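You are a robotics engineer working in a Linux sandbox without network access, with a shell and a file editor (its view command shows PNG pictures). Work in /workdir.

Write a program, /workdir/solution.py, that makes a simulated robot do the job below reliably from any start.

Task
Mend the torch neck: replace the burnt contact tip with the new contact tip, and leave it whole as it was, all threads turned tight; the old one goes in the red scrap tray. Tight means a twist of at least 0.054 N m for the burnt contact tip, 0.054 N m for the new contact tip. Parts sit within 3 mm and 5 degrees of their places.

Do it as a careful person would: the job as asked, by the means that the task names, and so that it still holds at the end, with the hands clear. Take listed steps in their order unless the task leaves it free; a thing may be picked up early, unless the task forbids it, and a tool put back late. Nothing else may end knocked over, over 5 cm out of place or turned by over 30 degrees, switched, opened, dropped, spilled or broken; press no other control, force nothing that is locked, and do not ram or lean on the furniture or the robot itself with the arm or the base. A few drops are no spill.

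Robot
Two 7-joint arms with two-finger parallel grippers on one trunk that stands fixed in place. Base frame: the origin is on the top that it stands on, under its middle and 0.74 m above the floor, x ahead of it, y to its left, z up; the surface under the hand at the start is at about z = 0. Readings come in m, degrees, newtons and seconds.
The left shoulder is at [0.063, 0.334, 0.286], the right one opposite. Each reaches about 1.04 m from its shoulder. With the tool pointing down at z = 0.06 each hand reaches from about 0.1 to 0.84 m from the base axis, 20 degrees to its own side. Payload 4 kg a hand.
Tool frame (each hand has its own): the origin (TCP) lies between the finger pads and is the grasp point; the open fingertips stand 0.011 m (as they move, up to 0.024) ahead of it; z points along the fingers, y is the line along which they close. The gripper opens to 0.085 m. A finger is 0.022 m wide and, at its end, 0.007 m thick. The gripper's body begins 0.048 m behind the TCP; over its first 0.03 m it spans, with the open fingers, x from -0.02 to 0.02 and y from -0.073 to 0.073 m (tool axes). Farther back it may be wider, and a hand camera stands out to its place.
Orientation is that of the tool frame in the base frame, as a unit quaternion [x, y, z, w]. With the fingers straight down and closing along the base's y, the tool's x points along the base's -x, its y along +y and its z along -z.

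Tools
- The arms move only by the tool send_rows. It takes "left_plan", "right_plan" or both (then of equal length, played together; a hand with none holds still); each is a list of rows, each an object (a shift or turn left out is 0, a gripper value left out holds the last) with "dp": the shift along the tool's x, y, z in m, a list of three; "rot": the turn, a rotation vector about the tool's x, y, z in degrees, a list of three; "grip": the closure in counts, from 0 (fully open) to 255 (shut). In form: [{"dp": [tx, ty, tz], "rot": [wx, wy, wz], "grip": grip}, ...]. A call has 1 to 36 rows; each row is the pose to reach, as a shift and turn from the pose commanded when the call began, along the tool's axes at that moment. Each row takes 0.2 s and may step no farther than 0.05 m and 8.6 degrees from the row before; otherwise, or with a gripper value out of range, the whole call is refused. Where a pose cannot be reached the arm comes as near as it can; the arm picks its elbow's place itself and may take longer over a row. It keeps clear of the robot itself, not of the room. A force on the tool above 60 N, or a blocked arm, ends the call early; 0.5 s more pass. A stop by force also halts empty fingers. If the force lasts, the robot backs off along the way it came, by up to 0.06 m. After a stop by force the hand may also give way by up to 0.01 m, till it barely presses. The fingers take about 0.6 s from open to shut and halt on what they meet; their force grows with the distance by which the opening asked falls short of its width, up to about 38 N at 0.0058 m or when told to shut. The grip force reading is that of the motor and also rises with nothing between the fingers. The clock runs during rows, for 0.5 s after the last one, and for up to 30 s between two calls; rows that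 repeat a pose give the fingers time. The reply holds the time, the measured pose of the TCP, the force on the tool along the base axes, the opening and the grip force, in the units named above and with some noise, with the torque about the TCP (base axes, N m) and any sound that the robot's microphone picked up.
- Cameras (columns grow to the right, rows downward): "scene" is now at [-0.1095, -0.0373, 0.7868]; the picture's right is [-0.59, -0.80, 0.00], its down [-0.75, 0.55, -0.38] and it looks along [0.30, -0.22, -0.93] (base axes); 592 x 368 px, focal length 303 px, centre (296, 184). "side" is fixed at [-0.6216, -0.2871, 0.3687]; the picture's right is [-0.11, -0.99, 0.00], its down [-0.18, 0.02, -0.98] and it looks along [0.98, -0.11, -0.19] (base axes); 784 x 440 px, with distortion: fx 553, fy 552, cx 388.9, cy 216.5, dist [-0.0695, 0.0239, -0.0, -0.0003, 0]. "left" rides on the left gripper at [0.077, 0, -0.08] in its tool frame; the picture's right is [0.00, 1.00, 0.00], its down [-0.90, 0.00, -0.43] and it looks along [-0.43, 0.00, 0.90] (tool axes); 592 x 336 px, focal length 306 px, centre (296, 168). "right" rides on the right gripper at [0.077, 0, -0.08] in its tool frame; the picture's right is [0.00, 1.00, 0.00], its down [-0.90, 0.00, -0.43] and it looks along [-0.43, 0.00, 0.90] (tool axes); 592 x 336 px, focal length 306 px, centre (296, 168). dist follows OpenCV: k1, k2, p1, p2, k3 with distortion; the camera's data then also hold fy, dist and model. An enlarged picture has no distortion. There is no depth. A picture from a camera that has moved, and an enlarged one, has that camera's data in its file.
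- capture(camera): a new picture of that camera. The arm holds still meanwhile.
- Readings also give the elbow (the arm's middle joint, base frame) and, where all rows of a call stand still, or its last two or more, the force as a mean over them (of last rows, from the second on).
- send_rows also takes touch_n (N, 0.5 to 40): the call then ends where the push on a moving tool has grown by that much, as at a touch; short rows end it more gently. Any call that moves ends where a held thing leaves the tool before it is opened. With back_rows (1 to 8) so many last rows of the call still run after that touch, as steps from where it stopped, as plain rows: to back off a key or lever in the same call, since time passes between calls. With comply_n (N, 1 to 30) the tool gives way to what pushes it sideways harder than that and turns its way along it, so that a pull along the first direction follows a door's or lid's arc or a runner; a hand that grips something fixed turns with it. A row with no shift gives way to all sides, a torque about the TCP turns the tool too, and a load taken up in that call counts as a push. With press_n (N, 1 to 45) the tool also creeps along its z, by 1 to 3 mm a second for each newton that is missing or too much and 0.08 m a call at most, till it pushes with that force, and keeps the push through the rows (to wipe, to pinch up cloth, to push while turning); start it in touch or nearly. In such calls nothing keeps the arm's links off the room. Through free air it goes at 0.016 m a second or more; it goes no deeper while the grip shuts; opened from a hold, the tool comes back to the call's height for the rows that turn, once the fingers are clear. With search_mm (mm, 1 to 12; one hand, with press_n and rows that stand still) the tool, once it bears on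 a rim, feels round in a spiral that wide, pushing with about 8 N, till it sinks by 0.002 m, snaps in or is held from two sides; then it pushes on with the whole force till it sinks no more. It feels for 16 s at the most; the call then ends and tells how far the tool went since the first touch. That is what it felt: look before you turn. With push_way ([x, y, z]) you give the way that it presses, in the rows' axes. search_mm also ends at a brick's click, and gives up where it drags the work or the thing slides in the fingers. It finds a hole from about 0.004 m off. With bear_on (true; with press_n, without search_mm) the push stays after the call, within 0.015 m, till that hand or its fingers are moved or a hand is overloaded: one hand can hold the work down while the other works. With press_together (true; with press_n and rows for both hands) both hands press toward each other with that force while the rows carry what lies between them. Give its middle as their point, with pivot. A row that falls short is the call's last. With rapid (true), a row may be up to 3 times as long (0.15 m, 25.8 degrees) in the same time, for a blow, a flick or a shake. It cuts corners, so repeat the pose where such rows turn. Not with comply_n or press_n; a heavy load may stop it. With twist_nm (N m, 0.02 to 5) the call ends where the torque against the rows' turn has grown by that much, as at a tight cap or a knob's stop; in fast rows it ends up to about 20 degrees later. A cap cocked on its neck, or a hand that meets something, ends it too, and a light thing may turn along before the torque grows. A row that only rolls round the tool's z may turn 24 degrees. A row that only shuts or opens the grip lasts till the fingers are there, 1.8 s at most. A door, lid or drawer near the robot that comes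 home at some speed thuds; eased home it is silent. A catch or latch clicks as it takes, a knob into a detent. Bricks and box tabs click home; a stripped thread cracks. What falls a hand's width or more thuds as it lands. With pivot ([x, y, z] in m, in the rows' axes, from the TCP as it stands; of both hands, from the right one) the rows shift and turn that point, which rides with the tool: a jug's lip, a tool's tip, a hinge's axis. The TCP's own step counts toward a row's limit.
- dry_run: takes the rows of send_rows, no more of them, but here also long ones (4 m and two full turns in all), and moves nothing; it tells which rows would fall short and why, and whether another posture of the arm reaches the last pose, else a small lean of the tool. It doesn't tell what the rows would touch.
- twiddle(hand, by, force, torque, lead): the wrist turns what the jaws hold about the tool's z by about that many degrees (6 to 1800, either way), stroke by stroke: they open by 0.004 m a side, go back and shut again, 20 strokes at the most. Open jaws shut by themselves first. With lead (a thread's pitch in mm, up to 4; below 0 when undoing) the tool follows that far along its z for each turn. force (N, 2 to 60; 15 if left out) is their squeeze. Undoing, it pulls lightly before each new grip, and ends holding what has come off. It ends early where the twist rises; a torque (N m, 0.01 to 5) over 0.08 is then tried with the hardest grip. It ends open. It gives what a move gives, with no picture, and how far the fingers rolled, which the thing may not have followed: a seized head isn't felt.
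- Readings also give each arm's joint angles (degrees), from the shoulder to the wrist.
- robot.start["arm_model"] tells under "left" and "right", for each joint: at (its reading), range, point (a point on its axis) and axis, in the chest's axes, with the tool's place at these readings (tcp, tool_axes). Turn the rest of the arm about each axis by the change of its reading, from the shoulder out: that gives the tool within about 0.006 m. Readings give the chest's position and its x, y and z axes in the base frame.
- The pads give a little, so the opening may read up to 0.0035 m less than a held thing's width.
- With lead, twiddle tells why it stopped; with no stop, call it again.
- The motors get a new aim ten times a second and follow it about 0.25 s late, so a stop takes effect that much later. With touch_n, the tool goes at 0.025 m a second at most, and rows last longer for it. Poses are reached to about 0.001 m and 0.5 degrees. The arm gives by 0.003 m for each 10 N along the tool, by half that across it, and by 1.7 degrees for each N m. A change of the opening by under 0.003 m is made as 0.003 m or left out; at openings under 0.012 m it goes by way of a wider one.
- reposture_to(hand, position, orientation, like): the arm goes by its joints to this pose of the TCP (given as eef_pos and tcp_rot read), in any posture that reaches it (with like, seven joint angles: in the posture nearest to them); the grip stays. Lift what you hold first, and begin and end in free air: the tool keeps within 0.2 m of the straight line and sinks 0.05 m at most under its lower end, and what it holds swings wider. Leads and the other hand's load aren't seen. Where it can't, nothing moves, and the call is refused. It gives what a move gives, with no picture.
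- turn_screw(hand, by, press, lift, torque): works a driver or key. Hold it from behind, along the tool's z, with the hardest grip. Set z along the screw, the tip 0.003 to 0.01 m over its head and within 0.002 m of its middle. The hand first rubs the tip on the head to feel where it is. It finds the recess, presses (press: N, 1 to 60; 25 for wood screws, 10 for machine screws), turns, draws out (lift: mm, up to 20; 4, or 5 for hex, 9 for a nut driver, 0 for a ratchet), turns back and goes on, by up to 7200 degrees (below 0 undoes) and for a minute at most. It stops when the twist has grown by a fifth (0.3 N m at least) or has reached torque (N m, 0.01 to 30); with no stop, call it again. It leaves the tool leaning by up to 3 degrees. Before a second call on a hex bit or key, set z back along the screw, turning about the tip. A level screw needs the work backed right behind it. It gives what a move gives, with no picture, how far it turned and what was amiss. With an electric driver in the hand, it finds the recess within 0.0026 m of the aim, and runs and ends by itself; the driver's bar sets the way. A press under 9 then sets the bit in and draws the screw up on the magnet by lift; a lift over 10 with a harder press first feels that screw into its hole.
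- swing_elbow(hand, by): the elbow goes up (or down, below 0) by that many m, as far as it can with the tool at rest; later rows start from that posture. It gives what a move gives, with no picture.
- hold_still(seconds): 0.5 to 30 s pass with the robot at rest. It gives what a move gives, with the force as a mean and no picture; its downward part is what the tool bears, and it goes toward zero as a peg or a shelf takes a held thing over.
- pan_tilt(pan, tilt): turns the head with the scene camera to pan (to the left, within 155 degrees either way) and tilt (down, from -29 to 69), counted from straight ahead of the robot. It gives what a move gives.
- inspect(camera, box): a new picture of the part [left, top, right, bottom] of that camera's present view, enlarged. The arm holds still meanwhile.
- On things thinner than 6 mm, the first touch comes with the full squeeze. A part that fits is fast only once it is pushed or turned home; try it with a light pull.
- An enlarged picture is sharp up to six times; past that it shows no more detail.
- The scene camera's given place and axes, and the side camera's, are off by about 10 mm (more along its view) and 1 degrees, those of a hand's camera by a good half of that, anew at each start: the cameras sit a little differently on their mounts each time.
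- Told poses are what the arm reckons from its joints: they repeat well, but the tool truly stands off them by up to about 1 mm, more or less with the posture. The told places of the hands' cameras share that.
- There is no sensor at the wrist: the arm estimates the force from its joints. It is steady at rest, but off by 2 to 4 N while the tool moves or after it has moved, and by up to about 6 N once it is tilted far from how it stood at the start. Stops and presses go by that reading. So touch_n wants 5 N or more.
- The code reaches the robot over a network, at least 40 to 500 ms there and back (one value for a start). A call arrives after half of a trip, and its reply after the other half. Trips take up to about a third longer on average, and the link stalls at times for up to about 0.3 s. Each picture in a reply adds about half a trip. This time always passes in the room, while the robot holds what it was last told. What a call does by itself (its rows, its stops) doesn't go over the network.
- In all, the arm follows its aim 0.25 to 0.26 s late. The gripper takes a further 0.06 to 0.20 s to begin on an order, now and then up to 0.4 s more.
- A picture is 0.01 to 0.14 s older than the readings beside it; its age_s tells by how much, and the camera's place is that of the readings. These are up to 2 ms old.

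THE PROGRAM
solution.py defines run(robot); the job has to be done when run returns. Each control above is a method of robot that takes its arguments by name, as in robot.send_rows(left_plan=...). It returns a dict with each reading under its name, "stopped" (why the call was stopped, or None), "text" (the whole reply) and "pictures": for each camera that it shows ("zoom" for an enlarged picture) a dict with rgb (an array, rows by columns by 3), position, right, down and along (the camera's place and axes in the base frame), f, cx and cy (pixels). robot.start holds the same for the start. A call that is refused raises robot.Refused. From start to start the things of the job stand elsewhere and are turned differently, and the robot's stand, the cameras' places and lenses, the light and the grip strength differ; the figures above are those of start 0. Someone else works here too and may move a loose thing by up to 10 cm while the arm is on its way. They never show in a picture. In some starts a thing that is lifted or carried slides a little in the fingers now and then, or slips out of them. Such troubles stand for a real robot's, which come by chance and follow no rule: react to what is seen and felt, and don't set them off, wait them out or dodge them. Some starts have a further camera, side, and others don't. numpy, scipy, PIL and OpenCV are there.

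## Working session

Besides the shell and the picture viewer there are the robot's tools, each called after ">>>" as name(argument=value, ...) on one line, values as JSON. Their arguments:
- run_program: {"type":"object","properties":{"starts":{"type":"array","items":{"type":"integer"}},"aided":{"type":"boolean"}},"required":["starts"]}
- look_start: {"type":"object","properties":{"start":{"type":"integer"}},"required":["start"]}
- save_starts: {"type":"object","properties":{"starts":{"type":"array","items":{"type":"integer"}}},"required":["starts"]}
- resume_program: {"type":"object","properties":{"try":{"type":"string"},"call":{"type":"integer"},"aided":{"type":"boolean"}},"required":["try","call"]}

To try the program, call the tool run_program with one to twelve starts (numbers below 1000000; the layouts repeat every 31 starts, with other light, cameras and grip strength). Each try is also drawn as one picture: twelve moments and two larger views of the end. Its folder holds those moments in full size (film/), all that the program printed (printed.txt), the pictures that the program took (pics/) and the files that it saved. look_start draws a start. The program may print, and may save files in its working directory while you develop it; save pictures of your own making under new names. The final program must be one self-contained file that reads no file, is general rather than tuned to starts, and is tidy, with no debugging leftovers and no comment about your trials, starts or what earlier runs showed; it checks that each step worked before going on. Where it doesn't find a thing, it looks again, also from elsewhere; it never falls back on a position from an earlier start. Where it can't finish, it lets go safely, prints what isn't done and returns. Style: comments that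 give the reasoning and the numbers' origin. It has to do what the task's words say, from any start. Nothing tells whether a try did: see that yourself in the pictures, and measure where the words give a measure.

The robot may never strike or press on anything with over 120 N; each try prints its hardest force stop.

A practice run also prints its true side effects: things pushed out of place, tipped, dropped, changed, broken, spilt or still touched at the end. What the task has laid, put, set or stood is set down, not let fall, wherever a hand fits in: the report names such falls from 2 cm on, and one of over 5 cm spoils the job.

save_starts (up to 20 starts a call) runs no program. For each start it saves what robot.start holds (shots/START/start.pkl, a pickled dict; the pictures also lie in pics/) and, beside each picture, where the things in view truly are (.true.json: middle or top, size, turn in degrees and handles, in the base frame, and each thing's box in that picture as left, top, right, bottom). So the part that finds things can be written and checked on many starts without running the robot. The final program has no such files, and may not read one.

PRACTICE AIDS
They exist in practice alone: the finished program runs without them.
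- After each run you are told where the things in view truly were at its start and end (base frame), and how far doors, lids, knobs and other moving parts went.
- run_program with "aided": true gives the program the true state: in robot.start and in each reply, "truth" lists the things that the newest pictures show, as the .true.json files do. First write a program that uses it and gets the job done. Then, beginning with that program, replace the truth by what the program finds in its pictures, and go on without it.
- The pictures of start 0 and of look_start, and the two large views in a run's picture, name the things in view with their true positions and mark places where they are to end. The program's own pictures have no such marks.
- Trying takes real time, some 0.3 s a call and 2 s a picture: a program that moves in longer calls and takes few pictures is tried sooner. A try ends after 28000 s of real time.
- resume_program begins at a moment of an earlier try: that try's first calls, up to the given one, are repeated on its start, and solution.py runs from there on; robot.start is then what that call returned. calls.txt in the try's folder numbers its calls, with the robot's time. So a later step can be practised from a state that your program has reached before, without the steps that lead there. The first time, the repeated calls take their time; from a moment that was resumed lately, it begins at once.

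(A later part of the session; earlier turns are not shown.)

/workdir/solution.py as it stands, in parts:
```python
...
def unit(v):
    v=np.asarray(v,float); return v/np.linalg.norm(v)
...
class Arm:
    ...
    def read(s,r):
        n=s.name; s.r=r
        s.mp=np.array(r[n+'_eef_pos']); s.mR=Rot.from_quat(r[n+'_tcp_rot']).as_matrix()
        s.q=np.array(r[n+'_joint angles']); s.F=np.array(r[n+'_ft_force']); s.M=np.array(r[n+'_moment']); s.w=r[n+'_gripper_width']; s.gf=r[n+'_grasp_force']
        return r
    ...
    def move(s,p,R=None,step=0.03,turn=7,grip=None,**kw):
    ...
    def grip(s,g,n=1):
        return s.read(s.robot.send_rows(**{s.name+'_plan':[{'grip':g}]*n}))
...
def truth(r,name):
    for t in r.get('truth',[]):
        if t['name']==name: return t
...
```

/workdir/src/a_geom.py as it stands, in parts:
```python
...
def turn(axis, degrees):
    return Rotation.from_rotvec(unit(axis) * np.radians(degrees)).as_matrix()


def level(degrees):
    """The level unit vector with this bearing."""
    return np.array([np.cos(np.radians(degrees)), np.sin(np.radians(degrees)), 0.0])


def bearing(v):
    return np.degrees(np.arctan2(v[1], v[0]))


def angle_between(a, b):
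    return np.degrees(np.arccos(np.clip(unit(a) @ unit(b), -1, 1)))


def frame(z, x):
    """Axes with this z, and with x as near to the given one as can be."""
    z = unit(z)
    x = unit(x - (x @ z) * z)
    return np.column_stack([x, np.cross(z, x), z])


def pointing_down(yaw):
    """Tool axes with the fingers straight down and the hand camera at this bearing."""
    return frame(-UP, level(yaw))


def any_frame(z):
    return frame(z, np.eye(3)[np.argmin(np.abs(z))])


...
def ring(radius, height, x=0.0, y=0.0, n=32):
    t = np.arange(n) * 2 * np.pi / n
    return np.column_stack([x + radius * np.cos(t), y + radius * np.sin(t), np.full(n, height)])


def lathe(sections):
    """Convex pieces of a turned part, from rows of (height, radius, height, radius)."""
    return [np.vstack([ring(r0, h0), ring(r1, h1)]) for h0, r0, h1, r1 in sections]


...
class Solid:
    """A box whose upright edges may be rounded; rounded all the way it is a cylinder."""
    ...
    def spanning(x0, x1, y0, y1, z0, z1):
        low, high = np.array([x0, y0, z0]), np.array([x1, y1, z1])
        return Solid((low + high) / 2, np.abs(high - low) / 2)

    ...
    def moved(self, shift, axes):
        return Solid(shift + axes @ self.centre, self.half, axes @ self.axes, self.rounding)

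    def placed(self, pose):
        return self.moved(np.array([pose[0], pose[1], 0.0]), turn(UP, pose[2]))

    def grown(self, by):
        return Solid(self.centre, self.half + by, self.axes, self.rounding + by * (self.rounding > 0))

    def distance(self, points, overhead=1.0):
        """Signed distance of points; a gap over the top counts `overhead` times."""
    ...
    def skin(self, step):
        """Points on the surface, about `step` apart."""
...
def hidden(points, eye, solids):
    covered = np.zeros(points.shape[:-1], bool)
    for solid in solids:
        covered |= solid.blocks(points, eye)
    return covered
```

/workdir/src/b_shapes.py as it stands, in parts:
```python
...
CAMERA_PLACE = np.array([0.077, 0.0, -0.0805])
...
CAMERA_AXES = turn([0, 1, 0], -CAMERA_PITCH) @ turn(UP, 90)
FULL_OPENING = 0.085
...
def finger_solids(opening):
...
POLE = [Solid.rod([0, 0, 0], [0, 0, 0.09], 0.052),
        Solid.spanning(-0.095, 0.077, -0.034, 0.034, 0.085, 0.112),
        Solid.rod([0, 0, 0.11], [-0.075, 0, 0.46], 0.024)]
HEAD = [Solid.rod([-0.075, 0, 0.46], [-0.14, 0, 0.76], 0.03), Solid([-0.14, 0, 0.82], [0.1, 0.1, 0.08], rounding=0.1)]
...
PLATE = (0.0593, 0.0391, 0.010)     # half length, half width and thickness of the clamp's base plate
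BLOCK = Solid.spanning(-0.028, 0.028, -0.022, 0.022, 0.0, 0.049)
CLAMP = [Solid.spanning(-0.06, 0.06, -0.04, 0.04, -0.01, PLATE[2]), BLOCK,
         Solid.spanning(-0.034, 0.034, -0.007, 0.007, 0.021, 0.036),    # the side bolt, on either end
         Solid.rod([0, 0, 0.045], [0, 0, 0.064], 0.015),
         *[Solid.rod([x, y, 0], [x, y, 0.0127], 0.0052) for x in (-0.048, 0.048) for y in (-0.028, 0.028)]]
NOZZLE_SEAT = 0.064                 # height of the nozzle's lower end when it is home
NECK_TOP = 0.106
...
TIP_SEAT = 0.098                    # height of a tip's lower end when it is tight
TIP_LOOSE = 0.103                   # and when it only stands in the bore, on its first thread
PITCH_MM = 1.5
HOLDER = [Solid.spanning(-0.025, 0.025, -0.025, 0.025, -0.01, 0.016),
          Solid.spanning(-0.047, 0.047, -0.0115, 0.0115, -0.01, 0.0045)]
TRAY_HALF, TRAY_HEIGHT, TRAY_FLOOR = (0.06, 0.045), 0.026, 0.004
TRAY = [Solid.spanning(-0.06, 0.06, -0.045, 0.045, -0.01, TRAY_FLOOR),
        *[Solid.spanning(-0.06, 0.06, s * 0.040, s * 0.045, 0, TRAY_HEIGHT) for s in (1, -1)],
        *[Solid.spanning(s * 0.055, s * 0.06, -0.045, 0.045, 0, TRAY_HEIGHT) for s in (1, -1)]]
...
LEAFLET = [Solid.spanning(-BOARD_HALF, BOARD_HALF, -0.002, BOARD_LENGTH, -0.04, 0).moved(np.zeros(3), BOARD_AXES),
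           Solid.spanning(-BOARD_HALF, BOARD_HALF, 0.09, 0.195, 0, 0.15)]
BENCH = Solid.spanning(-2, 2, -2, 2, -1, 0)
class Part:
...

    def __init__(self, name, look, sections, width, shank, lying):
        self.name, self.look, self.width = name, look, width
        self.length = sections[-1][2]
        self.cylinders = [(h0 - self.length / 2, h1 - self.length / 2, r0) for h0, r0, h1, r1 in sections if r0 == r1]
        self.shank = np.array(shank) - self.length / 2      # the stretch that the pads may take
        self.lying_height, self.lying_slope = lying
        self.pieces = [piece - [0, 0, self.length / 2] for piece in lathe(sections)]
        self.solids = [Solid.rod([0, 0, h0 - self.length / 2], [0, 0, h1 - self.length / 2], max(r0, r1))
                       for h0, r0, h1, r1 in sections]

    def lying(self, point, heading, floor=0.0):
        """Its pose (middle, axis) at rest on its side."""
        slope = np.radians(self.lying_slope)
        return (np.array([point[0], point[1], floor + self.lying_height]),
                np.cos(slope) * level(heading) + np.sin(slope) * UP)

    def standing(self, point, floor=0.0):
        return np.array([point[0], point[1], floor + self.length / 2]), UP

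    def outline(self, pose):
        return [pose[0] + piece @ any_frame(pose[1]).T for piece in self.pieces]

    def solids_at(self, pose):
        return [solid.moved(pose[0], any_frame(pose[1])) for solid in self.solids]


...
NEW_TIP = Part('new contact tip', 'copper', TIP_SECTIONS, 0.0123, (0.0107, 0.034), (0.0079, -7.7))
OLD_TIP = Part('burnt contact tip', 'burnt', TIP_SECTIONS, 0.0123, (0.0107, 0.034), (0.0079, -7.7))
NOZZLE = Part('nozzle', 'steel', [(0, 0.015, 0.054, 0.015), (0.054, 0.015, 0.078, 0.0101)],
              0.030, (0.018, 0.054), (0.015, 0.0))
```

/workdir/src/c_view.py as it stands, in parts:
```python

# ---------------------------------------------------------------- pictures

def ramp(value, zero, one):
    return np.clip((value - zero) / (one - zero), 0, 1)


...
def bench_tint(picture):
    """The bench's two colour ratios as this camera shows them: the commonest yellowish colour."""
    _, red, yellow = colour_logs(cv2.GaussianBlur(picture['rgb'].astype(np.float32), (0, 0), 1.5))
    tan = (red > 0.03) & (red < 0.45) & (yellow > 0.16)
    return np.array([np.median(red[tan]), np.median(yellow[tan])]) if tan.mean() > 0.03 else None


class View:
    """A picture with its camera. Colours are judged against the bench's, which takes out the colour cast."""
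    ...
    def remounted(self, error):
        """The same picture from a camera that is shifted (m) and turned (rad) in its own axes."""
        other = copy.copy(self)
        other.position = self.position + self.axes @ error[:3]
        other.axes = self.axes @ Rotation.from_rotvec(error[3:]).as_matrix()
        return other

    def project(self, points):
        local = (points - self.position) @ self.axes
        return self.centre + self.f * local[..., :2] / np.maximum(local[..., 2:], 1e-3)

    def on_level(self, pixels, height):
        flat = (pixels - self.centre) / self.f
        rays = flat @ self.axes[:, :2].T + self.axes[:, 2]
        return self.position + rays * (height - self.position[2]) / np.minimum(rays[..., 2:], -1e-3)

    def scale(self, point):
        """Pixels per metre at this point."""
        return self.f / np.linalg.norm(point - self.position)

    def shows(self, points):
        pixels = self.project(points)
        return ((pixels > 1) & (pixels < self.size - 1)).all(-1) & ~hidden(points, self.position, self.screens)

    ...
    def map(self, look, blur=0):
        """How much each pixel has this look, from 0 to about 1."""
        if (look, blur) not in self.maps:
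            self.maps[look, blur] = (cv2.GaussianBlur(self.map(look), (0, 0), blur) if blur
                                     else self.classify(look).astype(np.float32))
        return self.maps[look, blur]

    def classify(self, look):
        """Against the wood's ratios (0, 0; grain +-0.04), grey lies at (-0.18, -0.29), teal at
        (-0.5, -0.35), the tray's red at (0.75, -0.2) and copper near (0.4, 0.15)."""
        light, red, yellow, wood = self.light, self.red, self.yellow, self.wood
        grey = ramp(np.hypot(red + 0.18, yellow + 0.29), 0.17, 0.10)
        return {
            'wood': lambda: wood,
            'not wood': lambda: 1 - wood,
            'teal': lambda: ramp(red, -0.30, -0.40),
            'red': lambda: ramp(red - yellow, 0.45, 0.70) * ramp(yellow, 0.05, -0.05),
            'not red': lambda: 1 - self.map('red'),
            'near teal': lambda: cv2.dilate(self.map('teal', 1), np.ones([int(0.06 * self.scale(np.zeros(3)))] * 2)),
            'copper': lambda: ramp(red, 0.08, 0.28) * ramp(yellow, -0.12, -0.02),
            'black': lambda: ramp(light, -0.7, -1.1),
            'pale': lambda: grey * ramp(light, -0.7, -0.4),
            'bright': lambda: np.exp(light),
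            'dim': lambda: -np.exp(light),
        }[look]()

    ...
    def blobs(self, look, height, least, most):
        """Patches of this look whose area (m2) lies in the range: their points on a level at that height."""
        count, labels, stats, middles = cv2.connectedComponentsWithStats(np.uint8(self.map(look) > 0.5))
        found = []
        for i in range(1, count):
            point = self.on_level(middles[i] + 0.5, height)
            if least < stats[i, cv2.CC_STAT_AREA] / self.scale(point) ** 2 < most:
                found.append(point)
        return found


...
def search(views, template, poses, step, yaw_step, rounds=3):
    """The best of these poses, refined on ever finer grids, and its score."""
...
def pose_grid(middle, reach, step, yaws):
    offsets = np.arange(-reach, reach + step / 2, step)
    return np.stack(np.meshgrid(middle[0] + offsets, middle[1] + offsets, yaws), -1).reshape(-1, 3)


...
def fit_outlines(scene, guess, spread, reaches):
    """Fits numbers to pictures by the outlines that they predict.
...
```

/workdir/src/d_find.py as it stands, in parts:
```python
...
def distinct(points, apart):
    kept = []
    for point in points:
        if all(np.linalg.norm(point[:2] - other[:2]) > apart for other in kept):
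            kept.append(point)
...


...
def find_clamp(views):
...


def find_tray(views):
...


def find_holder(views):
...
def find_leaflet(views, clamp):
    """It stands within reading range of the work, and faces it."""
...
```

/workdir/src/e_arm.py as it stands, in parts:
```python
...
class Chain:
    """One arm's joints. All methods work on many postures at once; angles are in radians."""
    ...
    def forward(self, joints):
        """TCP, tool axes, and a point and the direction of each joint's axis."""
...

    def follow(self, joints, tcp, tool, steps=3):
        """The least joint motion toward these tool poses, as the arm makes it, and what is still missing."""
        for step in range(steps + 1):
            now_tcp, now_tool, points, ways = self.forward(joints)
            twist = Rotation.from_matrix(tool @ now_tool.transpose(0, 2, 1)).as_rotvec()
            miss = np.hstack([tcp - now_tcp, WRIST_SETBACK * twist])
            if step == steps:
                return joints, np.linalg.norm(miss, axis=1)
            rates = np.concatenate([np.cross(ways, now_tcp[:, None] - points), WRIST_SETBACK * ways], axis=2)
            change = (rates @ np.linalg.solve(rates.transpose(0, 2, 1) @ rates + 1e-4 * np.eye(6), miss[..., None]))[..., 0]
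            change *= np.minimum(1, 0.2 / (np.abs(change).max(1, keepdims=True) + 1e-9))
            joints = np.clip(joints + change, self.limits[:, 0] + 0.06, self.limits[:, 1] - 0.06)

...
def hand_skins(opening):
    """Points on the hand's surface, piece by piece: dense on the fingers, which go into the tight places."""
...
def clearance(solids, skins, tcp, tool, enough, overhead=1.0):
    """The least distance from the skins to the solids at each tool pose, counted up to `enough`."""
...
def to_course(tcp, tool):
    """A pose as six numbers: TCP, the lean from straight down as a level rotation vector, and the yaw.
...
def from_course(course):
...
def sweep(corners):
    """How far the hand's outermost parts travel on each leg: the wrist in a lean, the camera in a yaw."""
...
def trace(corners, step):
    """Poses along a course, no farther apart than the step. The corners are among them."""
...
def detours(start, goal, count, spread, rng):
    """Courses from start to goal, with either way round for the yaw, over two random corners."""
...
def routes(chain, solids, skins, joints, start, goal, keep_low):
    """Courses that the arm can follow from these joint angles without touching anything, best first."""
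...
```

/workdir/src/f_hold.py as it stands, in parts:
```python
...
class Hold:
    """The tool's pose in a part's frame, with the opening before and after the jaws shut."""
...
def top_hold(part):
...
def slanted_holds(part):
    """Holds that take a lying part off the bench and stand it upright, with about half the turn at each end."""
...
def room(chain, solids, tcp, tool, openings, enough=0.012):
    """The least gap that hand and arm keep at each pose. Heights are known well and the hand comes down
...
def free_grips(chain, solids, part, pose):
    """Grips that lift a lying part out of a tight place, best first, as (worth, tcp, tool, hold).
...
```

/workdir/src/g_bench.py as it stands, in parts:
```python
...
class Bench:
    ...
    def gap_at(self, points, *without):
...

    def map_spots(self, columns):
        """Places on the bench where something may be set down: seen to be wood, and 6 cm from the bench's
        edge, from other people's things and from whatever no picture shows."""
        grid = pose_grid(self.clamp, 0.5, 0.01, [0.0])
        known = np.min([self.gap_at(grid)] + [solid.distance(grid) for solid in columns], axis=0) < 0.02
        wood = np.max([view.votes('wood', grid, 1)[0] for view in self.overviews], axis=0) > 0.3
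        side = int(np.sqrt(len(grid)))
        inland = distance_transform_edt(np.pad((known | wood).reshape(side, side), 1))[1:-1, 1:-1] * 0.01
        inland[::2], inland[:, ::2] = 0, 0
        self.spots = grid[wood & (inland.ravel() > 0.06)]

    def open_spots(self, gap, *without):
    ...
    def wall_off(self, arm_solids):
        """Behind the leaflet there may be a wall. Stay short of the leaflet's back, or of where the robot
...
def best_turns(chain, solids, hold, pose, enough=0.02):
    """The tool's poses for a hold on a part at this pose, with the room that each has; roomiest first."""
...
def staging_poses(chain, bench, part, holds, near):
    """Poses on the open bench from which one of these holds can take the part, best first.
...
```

View /workdir/v/a.png

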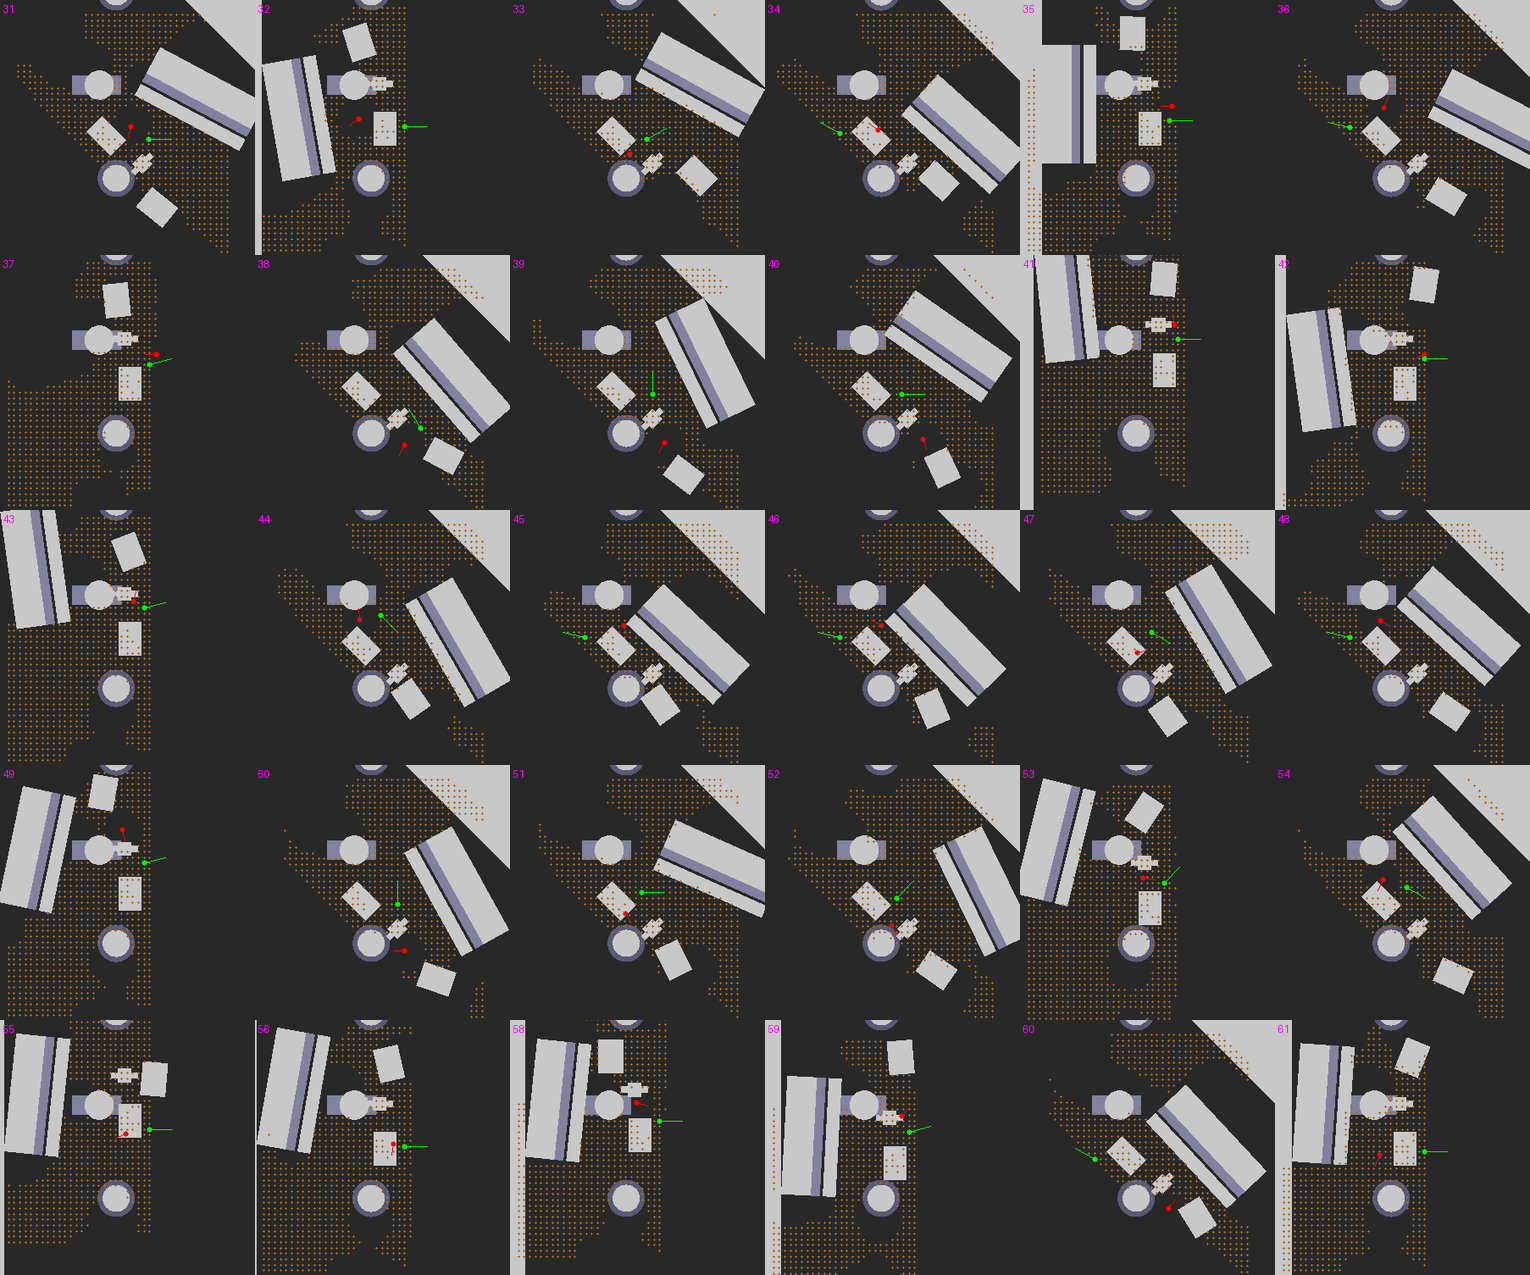

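```bash
cd /workdir && cat >> src/d_find.py <<'E'


def clamp_outlines(pose, look, nozzle_on):
    """The plate, its screw heads and the nozzle's dark mouth. The first, wide pass uses the black plate alone."""
    fine = look == 'dim'
    groups = [(look, [box(-PLATE[0], PLATE[0], -PLATE[1], PLATE[1], 0, PLATE[2])]),
              ('bright' if fine else None, [ring(0.0052, 0.0127, x, y, 16) for x, y in SCREWS]),
              (None, [box(-0.029, 0.029, -0.023, 0.023, 0.01, 0.05),
                      np.vstack([ring(0.016, 0.05), ring(0.016, 0.12), ring(0.011, 0.136)])])]
    if fine and nozzle_on:
        groups.append((look, [NOZZLE_MOUTH + (NOZZLE_SEAT + NOZZLE.length / 2) * UP]))
    return [(look, [place(piece, pose) for piece in pieces]) for look, pieces in groups]


def calibrate(views, clamp):
    """The hand camera's mounting error and the clamp's pose, from views with the hand turned different ways.

    The error turns with the hand and the clamp doesn't, which tells them apart."""
    numbers = np.append(np.zeros(6), clamp)
    spread = [0.004, 0.004, 0.008, 0.007, 0.007, 0.007, 0.01, 0.01, 3]
    for look, reaches in (('black', (0.02, 0.016, 0.012, 0.008, 0.004)), ('dim', (0.006, 0.004, 0.002, 0.001, 0.001))):
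        numbers, support = fit_outlines(
            lambda x: ([view.remounted(x[:6]) for view in views], clamp_outlines(x[6:], look, True)),
            numbers, spread, reaches)
    return numbers[:6], numbers[6:], support


def fit_part(views, part, pose, shift, lean, reaches=(0.004, 0.002, 0.001, 0.0006)):
    """A part's pose near the given one, and its support. `shift` (m) and `lean` (degrees) are how far off it may be."""
    axes = any_frame(pose[1])

    def posed(numbers):
        return numbers[:3], unit(axes @ [numbers[3], numbers[4], 1])
    numbers, support = fit_outlines(lambda x: (views, part.outline(posed(x), axes[:, 0])), [*pose[0], 0, 0],
                                    [*(np.ones(3) * shift), np.radians(lean), np.radians(lean)], reaches)
    return posed(numbers), support


def recognise(view, part, point, floor):
    """The pose of the part that shows round this point: on its side with any heading, or on its end."""
    pixel = view.project(point)
    guesses = [part.lying(view.on_level(pixel, floor + part.lying_height), heading, floor) for heading in range(0, 360, 24)]
    guesses += [part.standing(view.on_level(pixel, floor + share * part.length), floor) for share in (0.5, 1.0)]
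    fits = [fit_part([view], part, guess, (0.006, 0.006, 0.002), 10, (0.006, 0.004, 0.002)) for guess in guesses]
    return fit_part([view], part, max(fits, key=lambda fit: fit[1])[0], (0.003, 0.003, 0.002), 5)
E
python3 - <<'E'
s=open('/workdir/src/b_shapes.py').read()
s=s.replace('''BLOCK = Solid.spanning(-0.028, 0.028, -0.022, 0.022, 0.0, 0.049)
CLAMP = [Solid.spanning(-0.06, 0.06, -0.04, 0.04, -0.01, PLATE[2]), BLOCK,
''','''SCREWS = [(x, y) for x in (-0.048, 0.048) for y in (-0.028, 0.028)]
CLAMP = [Solid.spanning(-0.06, 0.06, -0.04, 0.04, -0.01, PLATE[2]),
         Solid.spanning(-0.028, 0.028, -0.022, 0.022, 0.0, 0.049),      # the teal block
''').replace("for x in (-0.048, 0.048) for y in (-0.028, 0.028)]]\nNOZZLE_SEAT","for x, y in SCREWS]]\nNOZZLE_SEAT")
s=s.replace('''    def outline(self, pose):
        return [pose[0] + piece @ any_frame(pose[1]).T for piece in self.pieces]
''','''    def outline(self, pose, across):
        axes = frame(pose[1], across)
        return [(look, [pose[0] + piece @ axes.T for piece in pieces]) for look, pieces in self.groups]
''').replace('''        self.pieces = [piece - [0, 0, self.length / 2] for piece in lathe(sections)]
''','''        self.groups = [(look, [piece - [0, 0, self.length / 2] for piece in lathe(sections)])]
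''')
s+='''NOZZLE_MOUTH = np.vstack([ring(0.0101, 0.039), ring(0.0113, 0.033)])
NOZZLE.groups = [(None, []), ('dim', [NOZZLE_MOUTH])]
'''
open('/workdir/src/b_shapes.py','w').write(s)
s=open('/workdir/src/c_view.py').read()
s=s.replace("np.uint8(self.map(look) > 0.5))","np.uint8(self.map(look, 1) > 0.5))")
s=s.replace("            'black':","            'burnt': lambda: ramp(light, -0.4, -0.9),\n            'steel': lambda: ramp(light, -0.5, -0.9),\n            'black':")
open('/workdir/src/c_view.py','w').write(s)
E
cat > src/h_hand.py <<'E'


# ---------------------------------------------------------------- the working hand

class Setback(Exception):
    """Something went otherwise than planned; the step can be tried again."""


class Hand:
    def __init__(self, robot, side, bench):
        self.robot, self.side, self.bench = robot, side, bench
        self.chain = Chain(robot.start, side)
        self.part = self.hold = None    # what it holds, and how
        self.camera_error, self.tint = np.zeros(6), None
        self.note(robot.start)

    def note(self, reply):
        self.reply, self.stopped = reply, reply['stopped']
        self.tcp = np.array(reply[self.side + '_eef_pos'])
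        self.tool = Rotation.from_quat(reply[self.side + '_tcp_rot']).as_matrix()
        self.joints = np.radians(reply[self.side + '_joint angles'])
        self.width = reply[self.side + '_gripper_width']

    def rest(self):
        self.note(self.robot.hold_still(seconds=0.5))

    def send(self, rows, **options):
        self.note(self.robot.send_rows(**{self.side + '_plan': rows}, **options))
        self.check_load()

    def check_load(self):
        """The jaws shut further once a part has slipped out. The pads give by up to 3.5 mm."""
        if self.part and self.stopped:
            stopped = self.stopped
            self.rest()
            self.stopped = stopped
        if self.part and self.width < 0.005:
            part, (middle, axis) = self.part, self.part_pose()
            self.part = None
            self.bench.parts[part] = part.lying(middle, 0)
            raise Setback(f'the {part.name} slipped out of the fingers')

    def part_pose(self):
        axes = self.tool @ self.hold.tool.T
        return self.tcp - axes @ self.hold.tcp, axes[:, 2]

    def set_opening(self, opening):
        if abs(opening - self.width) > 0.001:
            self.send([{'grip': int(np.clip(round(255 * (1 - opening / FULL_OPENING)), 0, 255))}])

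    def grasp(self, part, hold):
        self.send([{'grip': 255}])
        if self.width < 0.005:
            self.set_opening(hold.opening)
            return False
        self.part, self.hold = part, hold
        self.bench.parts.pop(part, None)
        return True

    def release(self):
        self.bench.parts[self.part], self.part = self.part_pose(), None
        self.set_opening(max(self.hold.opening, self.width + 0.01))

    def rows(self, course):
        """Rows count from the pose last commanded. Reckoning them from the measured one makes up for the sag."""
        tcp, tool = from_course(course)
        turns = Rotation.from_matrix(self.tool.T @ tool).as_rotvec(degrees=True)
        return [{'dp': list(shift), 'rot': list(rot)} for shift, rot in zip((tcp - self.tcp) @ self.tool, turns)]

    def run(self, corners, step=0.035, **options):
        """Follows a course, at most 8 degrees a row, till its end or a stop."""
        course = []
        for a, b in zip(corners, corners[1:]):
            angle = np.degrees(np.hypot(*(b - a)[3:5]) + abs(b[5] - a[5]))
            course += list(np.linspace(a, b, 1 + int(np.ceil(max(np.linalg.norm((b - a)[:3]) / step, angle / 8, 1))))[1:])
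        for first in range(0, len(course), 36):
            self.send(self.rows(np.array(course[first:first + 36])), **options)
            if self.stopped or np.linalg.norm(self.tcp - course[first:first + 36][-1][:3]) > 0.012:
                return False
        return True

    def slide(self, tcp, tool=None, step=0.02, **options):
        """A short straight move. False if it was stopped."""
        ends = to_course(self.tcp, self.tool), to_course(tcp, self.tool if tool is None else tool)
        return self.run(next(detours(*ends, 1, 0, np.random.default_rng(0))), step, **options)

    def settle(self, tcp, tool):
        """A move ends up to 1 mm short; a second, small one takes that out."""
        for _ in range(3):
            if np.linalg.norm(tcp - self.tcp) < 0.0003 and Rotation.from_matrix(self.tool.T @ tool).magnitude() < 0.004:
                break
            self.slide(tcp, tool)

    def feel(self, tcp, force=6.0):
        """Goes straight there unless it touches something first, and returns how far short it stopped.

        The force reading drifts by some newtons in motion, so an early touch is tried again, harder."""
        way = unit(tcp - self.tcp)
        self.slide(tcp, step=0.002, touch_n=force)
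        if self.stopped and (tcp - self.tcp) @ way > 0.007:
            self.slide(tcp, step=0.002, touch_n=force + 4)
        return (tcp - self.tcp) @ way

    def skins(self):
        skins = hand_skins(round(self.width, 3))
        if self.part:
            skins = skins + [(solid.skin(0.005) - self.hold.tcp) @ self.hold.tool for solid in self.part.solids]
        return skins

    def effort(self, tcp, tool):
        """Roughly how far away a pose is, minding that the last joint can't pass its stop."""
        start, goal = to_course(self.tcp, self.tool), to_course(tcp, tool)
        roll = (goal[5] - start[5] + np.pi) % (2 * np.pi) - np.pi
        if abs(self.joints[6] + self.roll_sense() * roll) > 2.9:
            roll -= 2 * np.pi * np.sign(roll)
        return sweep(np.array([start, np.append(goal[:5], start[5] + roll)]))[0]

    def roll_sense(self):
        """The last joint's change for a yaw to the left with the tool down."""
        return -np.sign(self.chain.ways[6] @ self.chain.tool[:, 2])

    def allowed(self, corners):
        """Whether the robot itself, which also keeps clear of its own body, would follow this course."""
        course = trace(corners, max(0.03, sweep(corners).sum() / 30))[1:]
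        return 'every row is in reach' in self.robot.dry_run(**{self.side + '_plan': self.rows(course)})['text']

    def go(self, tcp, tool, then=None, suits=lambda joints: True):
        """Goes there by a clear route, if the arm can then also slide on to `then`. False if it didn't set off."""
        found = routes(self.chain, [BENCH] + self.bench.solids(), self.skins(), self.joints,
                       (self.tcp, self.tool), (tcp, tool), self.part is not None)
        for course in itertools.islice((course for course, joints in found if suits(joints)), 3):
            if self.allowed(course if then is None else np.vstack([course, [*then, *course[-1, 3:]]])):
                if not self.run(course):
                    raise Setback(f'the arm was stopped on its way ({self.stopped})')
                return True
        return False

    def go_to_one(self, options, purpose, **conditions):
        """Tries the options (hover point, tool axes, final point, anything) in turn, and returns the one taken."""
        options = list(itertools.islice(options, 8))
        for attempt in range(2):
            for option in options:
                if self.go(*option[:3], **conditions):
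                    return option
            self.note(self.robot.swing_elbow(hand=self.side, by=0.2))
        raise Setback(f'found no way to {purpose}')

    def view(self, picture, calibrated=True):
        """The told TCP and the nominal mount place the camera more steadily than the picture's own data."""
        if self.tint is None:
            self.tint = bench_tint(picture)
        view = View(picture, self.tint)
        tool = view.axes @ CAMERA_AXES.T
        view.position = self.tcp + tool @ CAMERA_PLACE
        view.screens = [solid.moved(self.tcp, tool).grown(0.0005 if calibrated else 0.006) for solid in finger_solids(self.width)]
        view.screens += [solid.grown(0.002) for solid in self.bench.robot + self.chain.column]
        return view.remounted(self.camera_error) if calibrated else view

    def overview(self, calibrated=True):
        self.rest()
        picture = self.robot.capture(camera=self.side)['pictures'][self.side]
        self.lens = View(picture, (0, 0))
        return self.view(picture, calibrated)

    def close_up(self, point, radius, calibrated=True):
        """An enlarged picture of what lies within the radius of a point."""
        self.rest()
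        lens = copy.copy(self.lens)
        lens.position, lens.axes = self.tcp + self.tool @ CAMERA_PLACE, self.tool @ CAMERA_AXES
        box = lens.remounted(self.camera_error).window(point, radius)
        return self.view(self.robot.inspect(camera=self.side, box=box)['pictures']['zoom'], calibrated)

    def look_at(self, point, reach, avoiding=()):
        """Brings the camera to where it sees all round the point, steeply, and not from where it has been."""
        leans = [np.eye(3)] + [turn(level(way), lean) for lean in (18, 36) for way in range(0, 360, 45)]
        tools = np.array([lean @ pointing_down(yaw) for lean in leans for yaw in range(0, 360, 30)] * 2)
        distances = np.repeat([reach, reach + 0.08], len(tools) // 2)
        sights = tools @ turn([0, 1, 0], -18)[:, 2]     # a little above the picture's middle, clear of the fingers
        eyes = point - distances[:, None] * sights
        tcps = eyes - tools @ CAMERA_PLACE
        solids = self.bench.solids()
        gaps = room(self.chain, solids, tcps, tools, [round(self.width, 3)], 0.02)
        around = point + ring(0.018, 0.004, n=8)
        screens = [solid for solid in solids + self.chain.column if solid.distance(point) > 0.002]
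        options = []
        for i in np.flatnonzero((gaps > 0.008) & (sights[:, 2] < -0.7)):
            cost = (self.effort(tcps[i], tools[i]) + 2 * distances[i] + 1.5 * sights[i, 2] - 10 * gaps[i]
                    + 1.5 * hidden(around, eyes[i], screens).mean()
                    + sum(angle_between(sights[i], point - view.position) < 22 for view in avoiding))
            options.append((cost, tcps[i], tools[i]))
        self.go_to_one(((tcp, tool, None) for _, tcp, tool in sorted(options, key=lambda o: o[0])), 'look there')
E
python3 - <<'E'
s=open('/workdir/src/c_view.py').read()
s=s.replace('''    def shows(self''','''    def window(self, point, radius):
        """The box of pixels round a point, of the picture's shape, and no smaller than a sixth of it."""
        half = self.size / 2 * np.clip(2 * radius * self.scale(point) / self.size[1], 1 / 6, 1)
        middle = np.clip(self.project(point), half, self.size - half)
        return [int(round(edge)) for edge in (*(middle - half), *(middle + half))]

    def shows(self''')
open('/workdir/src/c_view.py','w').write(s)
E
cat > src/i_job.py <<'E'


# ---------------------------------------------------------------- the job

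class Job:
    def __init__(self, robot):
        self.robot, self.bench, self.hand = robot, Bench(), None
        self.chains = {side: Chain(robot.start, side) for side in ('left', 'right')}
        self.scene_tint, self.scene_shift = bench_tint(robot.start['pictures']['scene']), np.zeros(3)

    # ---- looking round

    def arm_solids(self, side, reply):
        return self.chains[side].solids(np.radians(reply[side + '_joint angles']), reply[side + '_gripper_width'])

    def scene_view(self, picture, reply):
        if self.scene_tint is None:
            self.scene_tint = bench_tint(picture)
        view = View(picture, (0.18, 0.3) if self.scene_tint is None else self.scene_tint)
        view.position += self.scene_shift
        view.screens = [solid.grown(0.006) for solid in POLE + self.arm_solids('left', reply) + self.arm_solids('right', reply)]
        return view

    def scene_views(self, pan, around=None):
        """The head's picture with this pan, and an enlarged one round a point."""
        reply = self.robot.pan_tilt(pan=float(np.clip(pan, -150, 150)), tilt=68)
        views = [self.scene_view(self.robot.capture(camera='scene')['pictures']['scene'], reply)]
        if around is not None:
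            zoom = self.robot.inspect(camera='scene', box=views[0].window(around, 0.24))
            views.append(self.scene_view(zoom['pictures']['zoom'], reply))
        return views

    def pan_toward(self, point):
        return bearing(point[:2] - HEAD[1].centre[:2])

    def survey(self):
        bench, start = self.bench, self.robot.start
        views = [self.scene_view(start['pictures']['scene'], start)]
        clamp = find_clamp(views)
        for pan in (0, -50, 50, -100, 100):
            if clamp is None:
                clamp = find_clamp(self.scene_views(pan))
        if clamp is None:
            raise Setback("didn't find the torch neck in its clamp")

        # An arm can't point down within 0.25 m of its own shoulder, so the farther one works.
        side, idle = ('left', 'right') if clamp[1] < 0 else ('right', 'left')
        self.hand = Hand(self.robot, side, bench)
        bench.robot = POLE + HEAD + self.arm_solids(idle, self.park(idle))
        pan = self.pan_toward(clamp)
        views = self.scene_views(pan + 75) + self.scene_views(pan - 75) + self.scene_views(pan, clamp * [1, 1, 0])
        closer = find_clamp(views[-2:])
        bench.clamp = clamp if closer is None else closer
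        bench.leaflet, bench.tray = find_leaflet(views[:3], bench.clamp), find_tray(views[-2:])
        bench.wall_off(self.arm_solids(side, start))
        bench.parts[NOZZLE] = NOZZLE.standing(bench.clamp, NOZZLE_SEAT)
        bench.overviews = views

    def park(self, side):
        """Turns the idle arm out to its own side, upper arm upright, so that it is slim and out of the way."""
        joints = [-90, -5, 0, 95, 0, 90, self.robot.start[side + '_joint angles'][6]]
        tcp, tool, _, _ = self.chains[side].forward(np.radians(joints))
        try:
            return self.robot.reposture_to(hand=side, position=list(tcp[0]), like=joints,
                                           orientation=list(Rotation.from_matrix(tool[0]).as_quat()))
        except self.robot.Refused:
            return self.robot.hold_still(seconds=0.5)

    def yaw_spans(self, tcp, opening, span, *without):
        """Yaws from which the upright hand can turn left by `span` degrees at this point, roomiest first."""
        yaws = np.arange(0, 360, 10)
        tools = np.array([pointing_down(yaw) for yaw in yaws])
        gaps = room(self.hand.chain, self.bench.solids(*without), np.tile(tcp, (len(yaws), 1)), tools, [opening], 0.03)
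        least = np.min([np.roll(gaps, -k) for k in range(span // 10 + 1)], axis=0)
        return [(yaws[i], least[i]) for i in np.argsort(-least) if least[i] > 0.002]

    def start_turn(self, hover, point, opening, span, *without):
        """Brings the upright hand to where it can turn by `span` (to the left above 0) within its last joint's range."""
        hand = self.hand
        tools = [(pointing_down(yaw + max(0, -span)), gap) for yaw, gap in self.yaw_spans(point, opening, abs(span), *without)]
        roll = hand.roll_sense() * np.radians(span)
        tools = [(tool, gap) for tool, gap in tools if abs(hand.joints_near(point, tool)[6] + roll) < 2.95]
        tools.sort(key=lambda option: hand.effort(hover, option[0]) - 60 * min(option[1], 0.015))
        return hand.go_to_one(((hover, tool, point) for tool, _ in tools), 'turn the wrist over the neck',
                              suits=lambda joints: abs(joints[6] + roll) < 3.0)[1]

    def calibrate(self):
        """Measures the clamp and the hand camera's mount together, then the things round the clamp."""
        bench, hand = self.bench, self.hand
        torch, overviews, close_ups = bench.clamp * [1, 1, 0], [], []
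        yaw = bearing(self.start_turn(torch + 0.29 * UP, torch + 0.29 * UP, FULL_OPENING, 130)[:, 0])
        for more, height in ((0, 0.29), (65, 0.21), (130, 0.29)):
            if more and not hand.go(torch + height * UP, pointing_down(yaw + more)):
                raise Setback('found no way to look at the clamp')
            overviews.append(hand.overview(calibrated=False))
            close_ups.append(hand.close_up(torch + 0.06 * UP, 0.095, calibrated=False))
        rough = search(close_ups, clamp_template, pose_grid(bench.clamp, 0.024, 0.008, bench.clamp[2] + np.array([-5, 0, 5])), 0.008, 5)[0]
        error, clamp, support = calibrate(close_ups, rough)
        if support < 0.6:
            raise Setback("couldn't measure the clamp")
        hand.camera_error = error

        # The head's camera is off by some 15 mm; the clamp shows by how much.
        shift = (clamp - bench.clamp) * [1, 1, 0]
        self.scene_shift += shift
        for view in bench.overviews:
            view.position += shift
        overviews = [view.remounted(error) for view in overviews]
        bench.clamp, bench.overviews = clamp, bench.overviews + overviews
        bench.parts[NOZZLE] = NOZZLE.standing(clamp, NOZZLE_SEAT)
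        bench.holder, bench.tray = find_holder(overviews), find_tray(bench.overviews)
        if bench.leaflet is not None:
            bench.leaflet += shift
            self.refine_leaflet(bench.overviews)
        bench.map_spots(hand.chain.column)

    def refine_leaflet(self, views):
        near = pose_grid(self.bench.leaflet, 0.02, 0.01, self.bench.leaflet[2] + np.arange(-6, 7, 3))
        self.bench.leaflet = search(views, leaflet_template, near, 0.01, 3)[0]

    # ---- finding loose parts

    def candidates(self, part, views):
        """Points where these views show a patch that could be the part, and that no known thing accounts for."""
        bench, points = self.bench, []
        others = bench.standing_screens() + [solid.grown(0.004) for other, pose in bench.parts.items()
                                             if other is not part for solid in other.solids_at(pose)]
        for view in views:
            points += [point for point in view.blobs(part.look, part.lying_height, *part.patch)
                       if np.linalg.norm(point[:2] - bench.clamp[:2]) < 0.55 and not hidden(point, view.position, others)]
        return distinct(points, 0.025)

    def sight(self, part, point):
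        """An enlarged picture of the point from where the hand is, and the part's pose if it is there."""
        view = self.hand.close_up(point, 0.75 * part.length)
        view.screens += self.bench.standing_screens()
        pose, support = recognise(view, part, point, self.bench.floor_at(point))
        return (pose, view) if support > 0.5 else (None, view)

    def locate(self, part):
        """Finds a loose part: where it last was, then wherever a picture hints at it, then all round the clamp."""
        bench, hand = self.bench, self.hand
        last = bench.parts.pop(part, None)
        centre = bench.clamp * [1, 1, 0] if last is None else last[0] * [1, 1, 0]

        def places():
            if last is None:
                yield from self.candidates(part, bench.overviews[::-1])[:3]
            yield centre
            yield from self.candidates(part, self.scene_views(self.pan_toward(centre), centre))[:3]
            unseen = bench.spots
            while len(unseen):
                place = unseen[np.argmin(np.abs(np.linalg.norm(unseen - centre, axis=1) - 0.15))]
                unseen = unseen[np.linalg.norm(unseen - place, axis=1) > 0.17]
                yield place

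        tried = []
        for place in itertools.islice(places(), 16):
            try:
                hand.look_at(place, 0.22)
            except Setback:
                continue
            overview = hand.overview()
            points = sorted(self.candidates(part, [overview]), key=lambda point: np.linalg.norm(point - place))
            for point in [p for p in points if sum(np.linalg.norm(p - q) < 0.02 for q in tried) < 2][:2]:
                tried.append(point)
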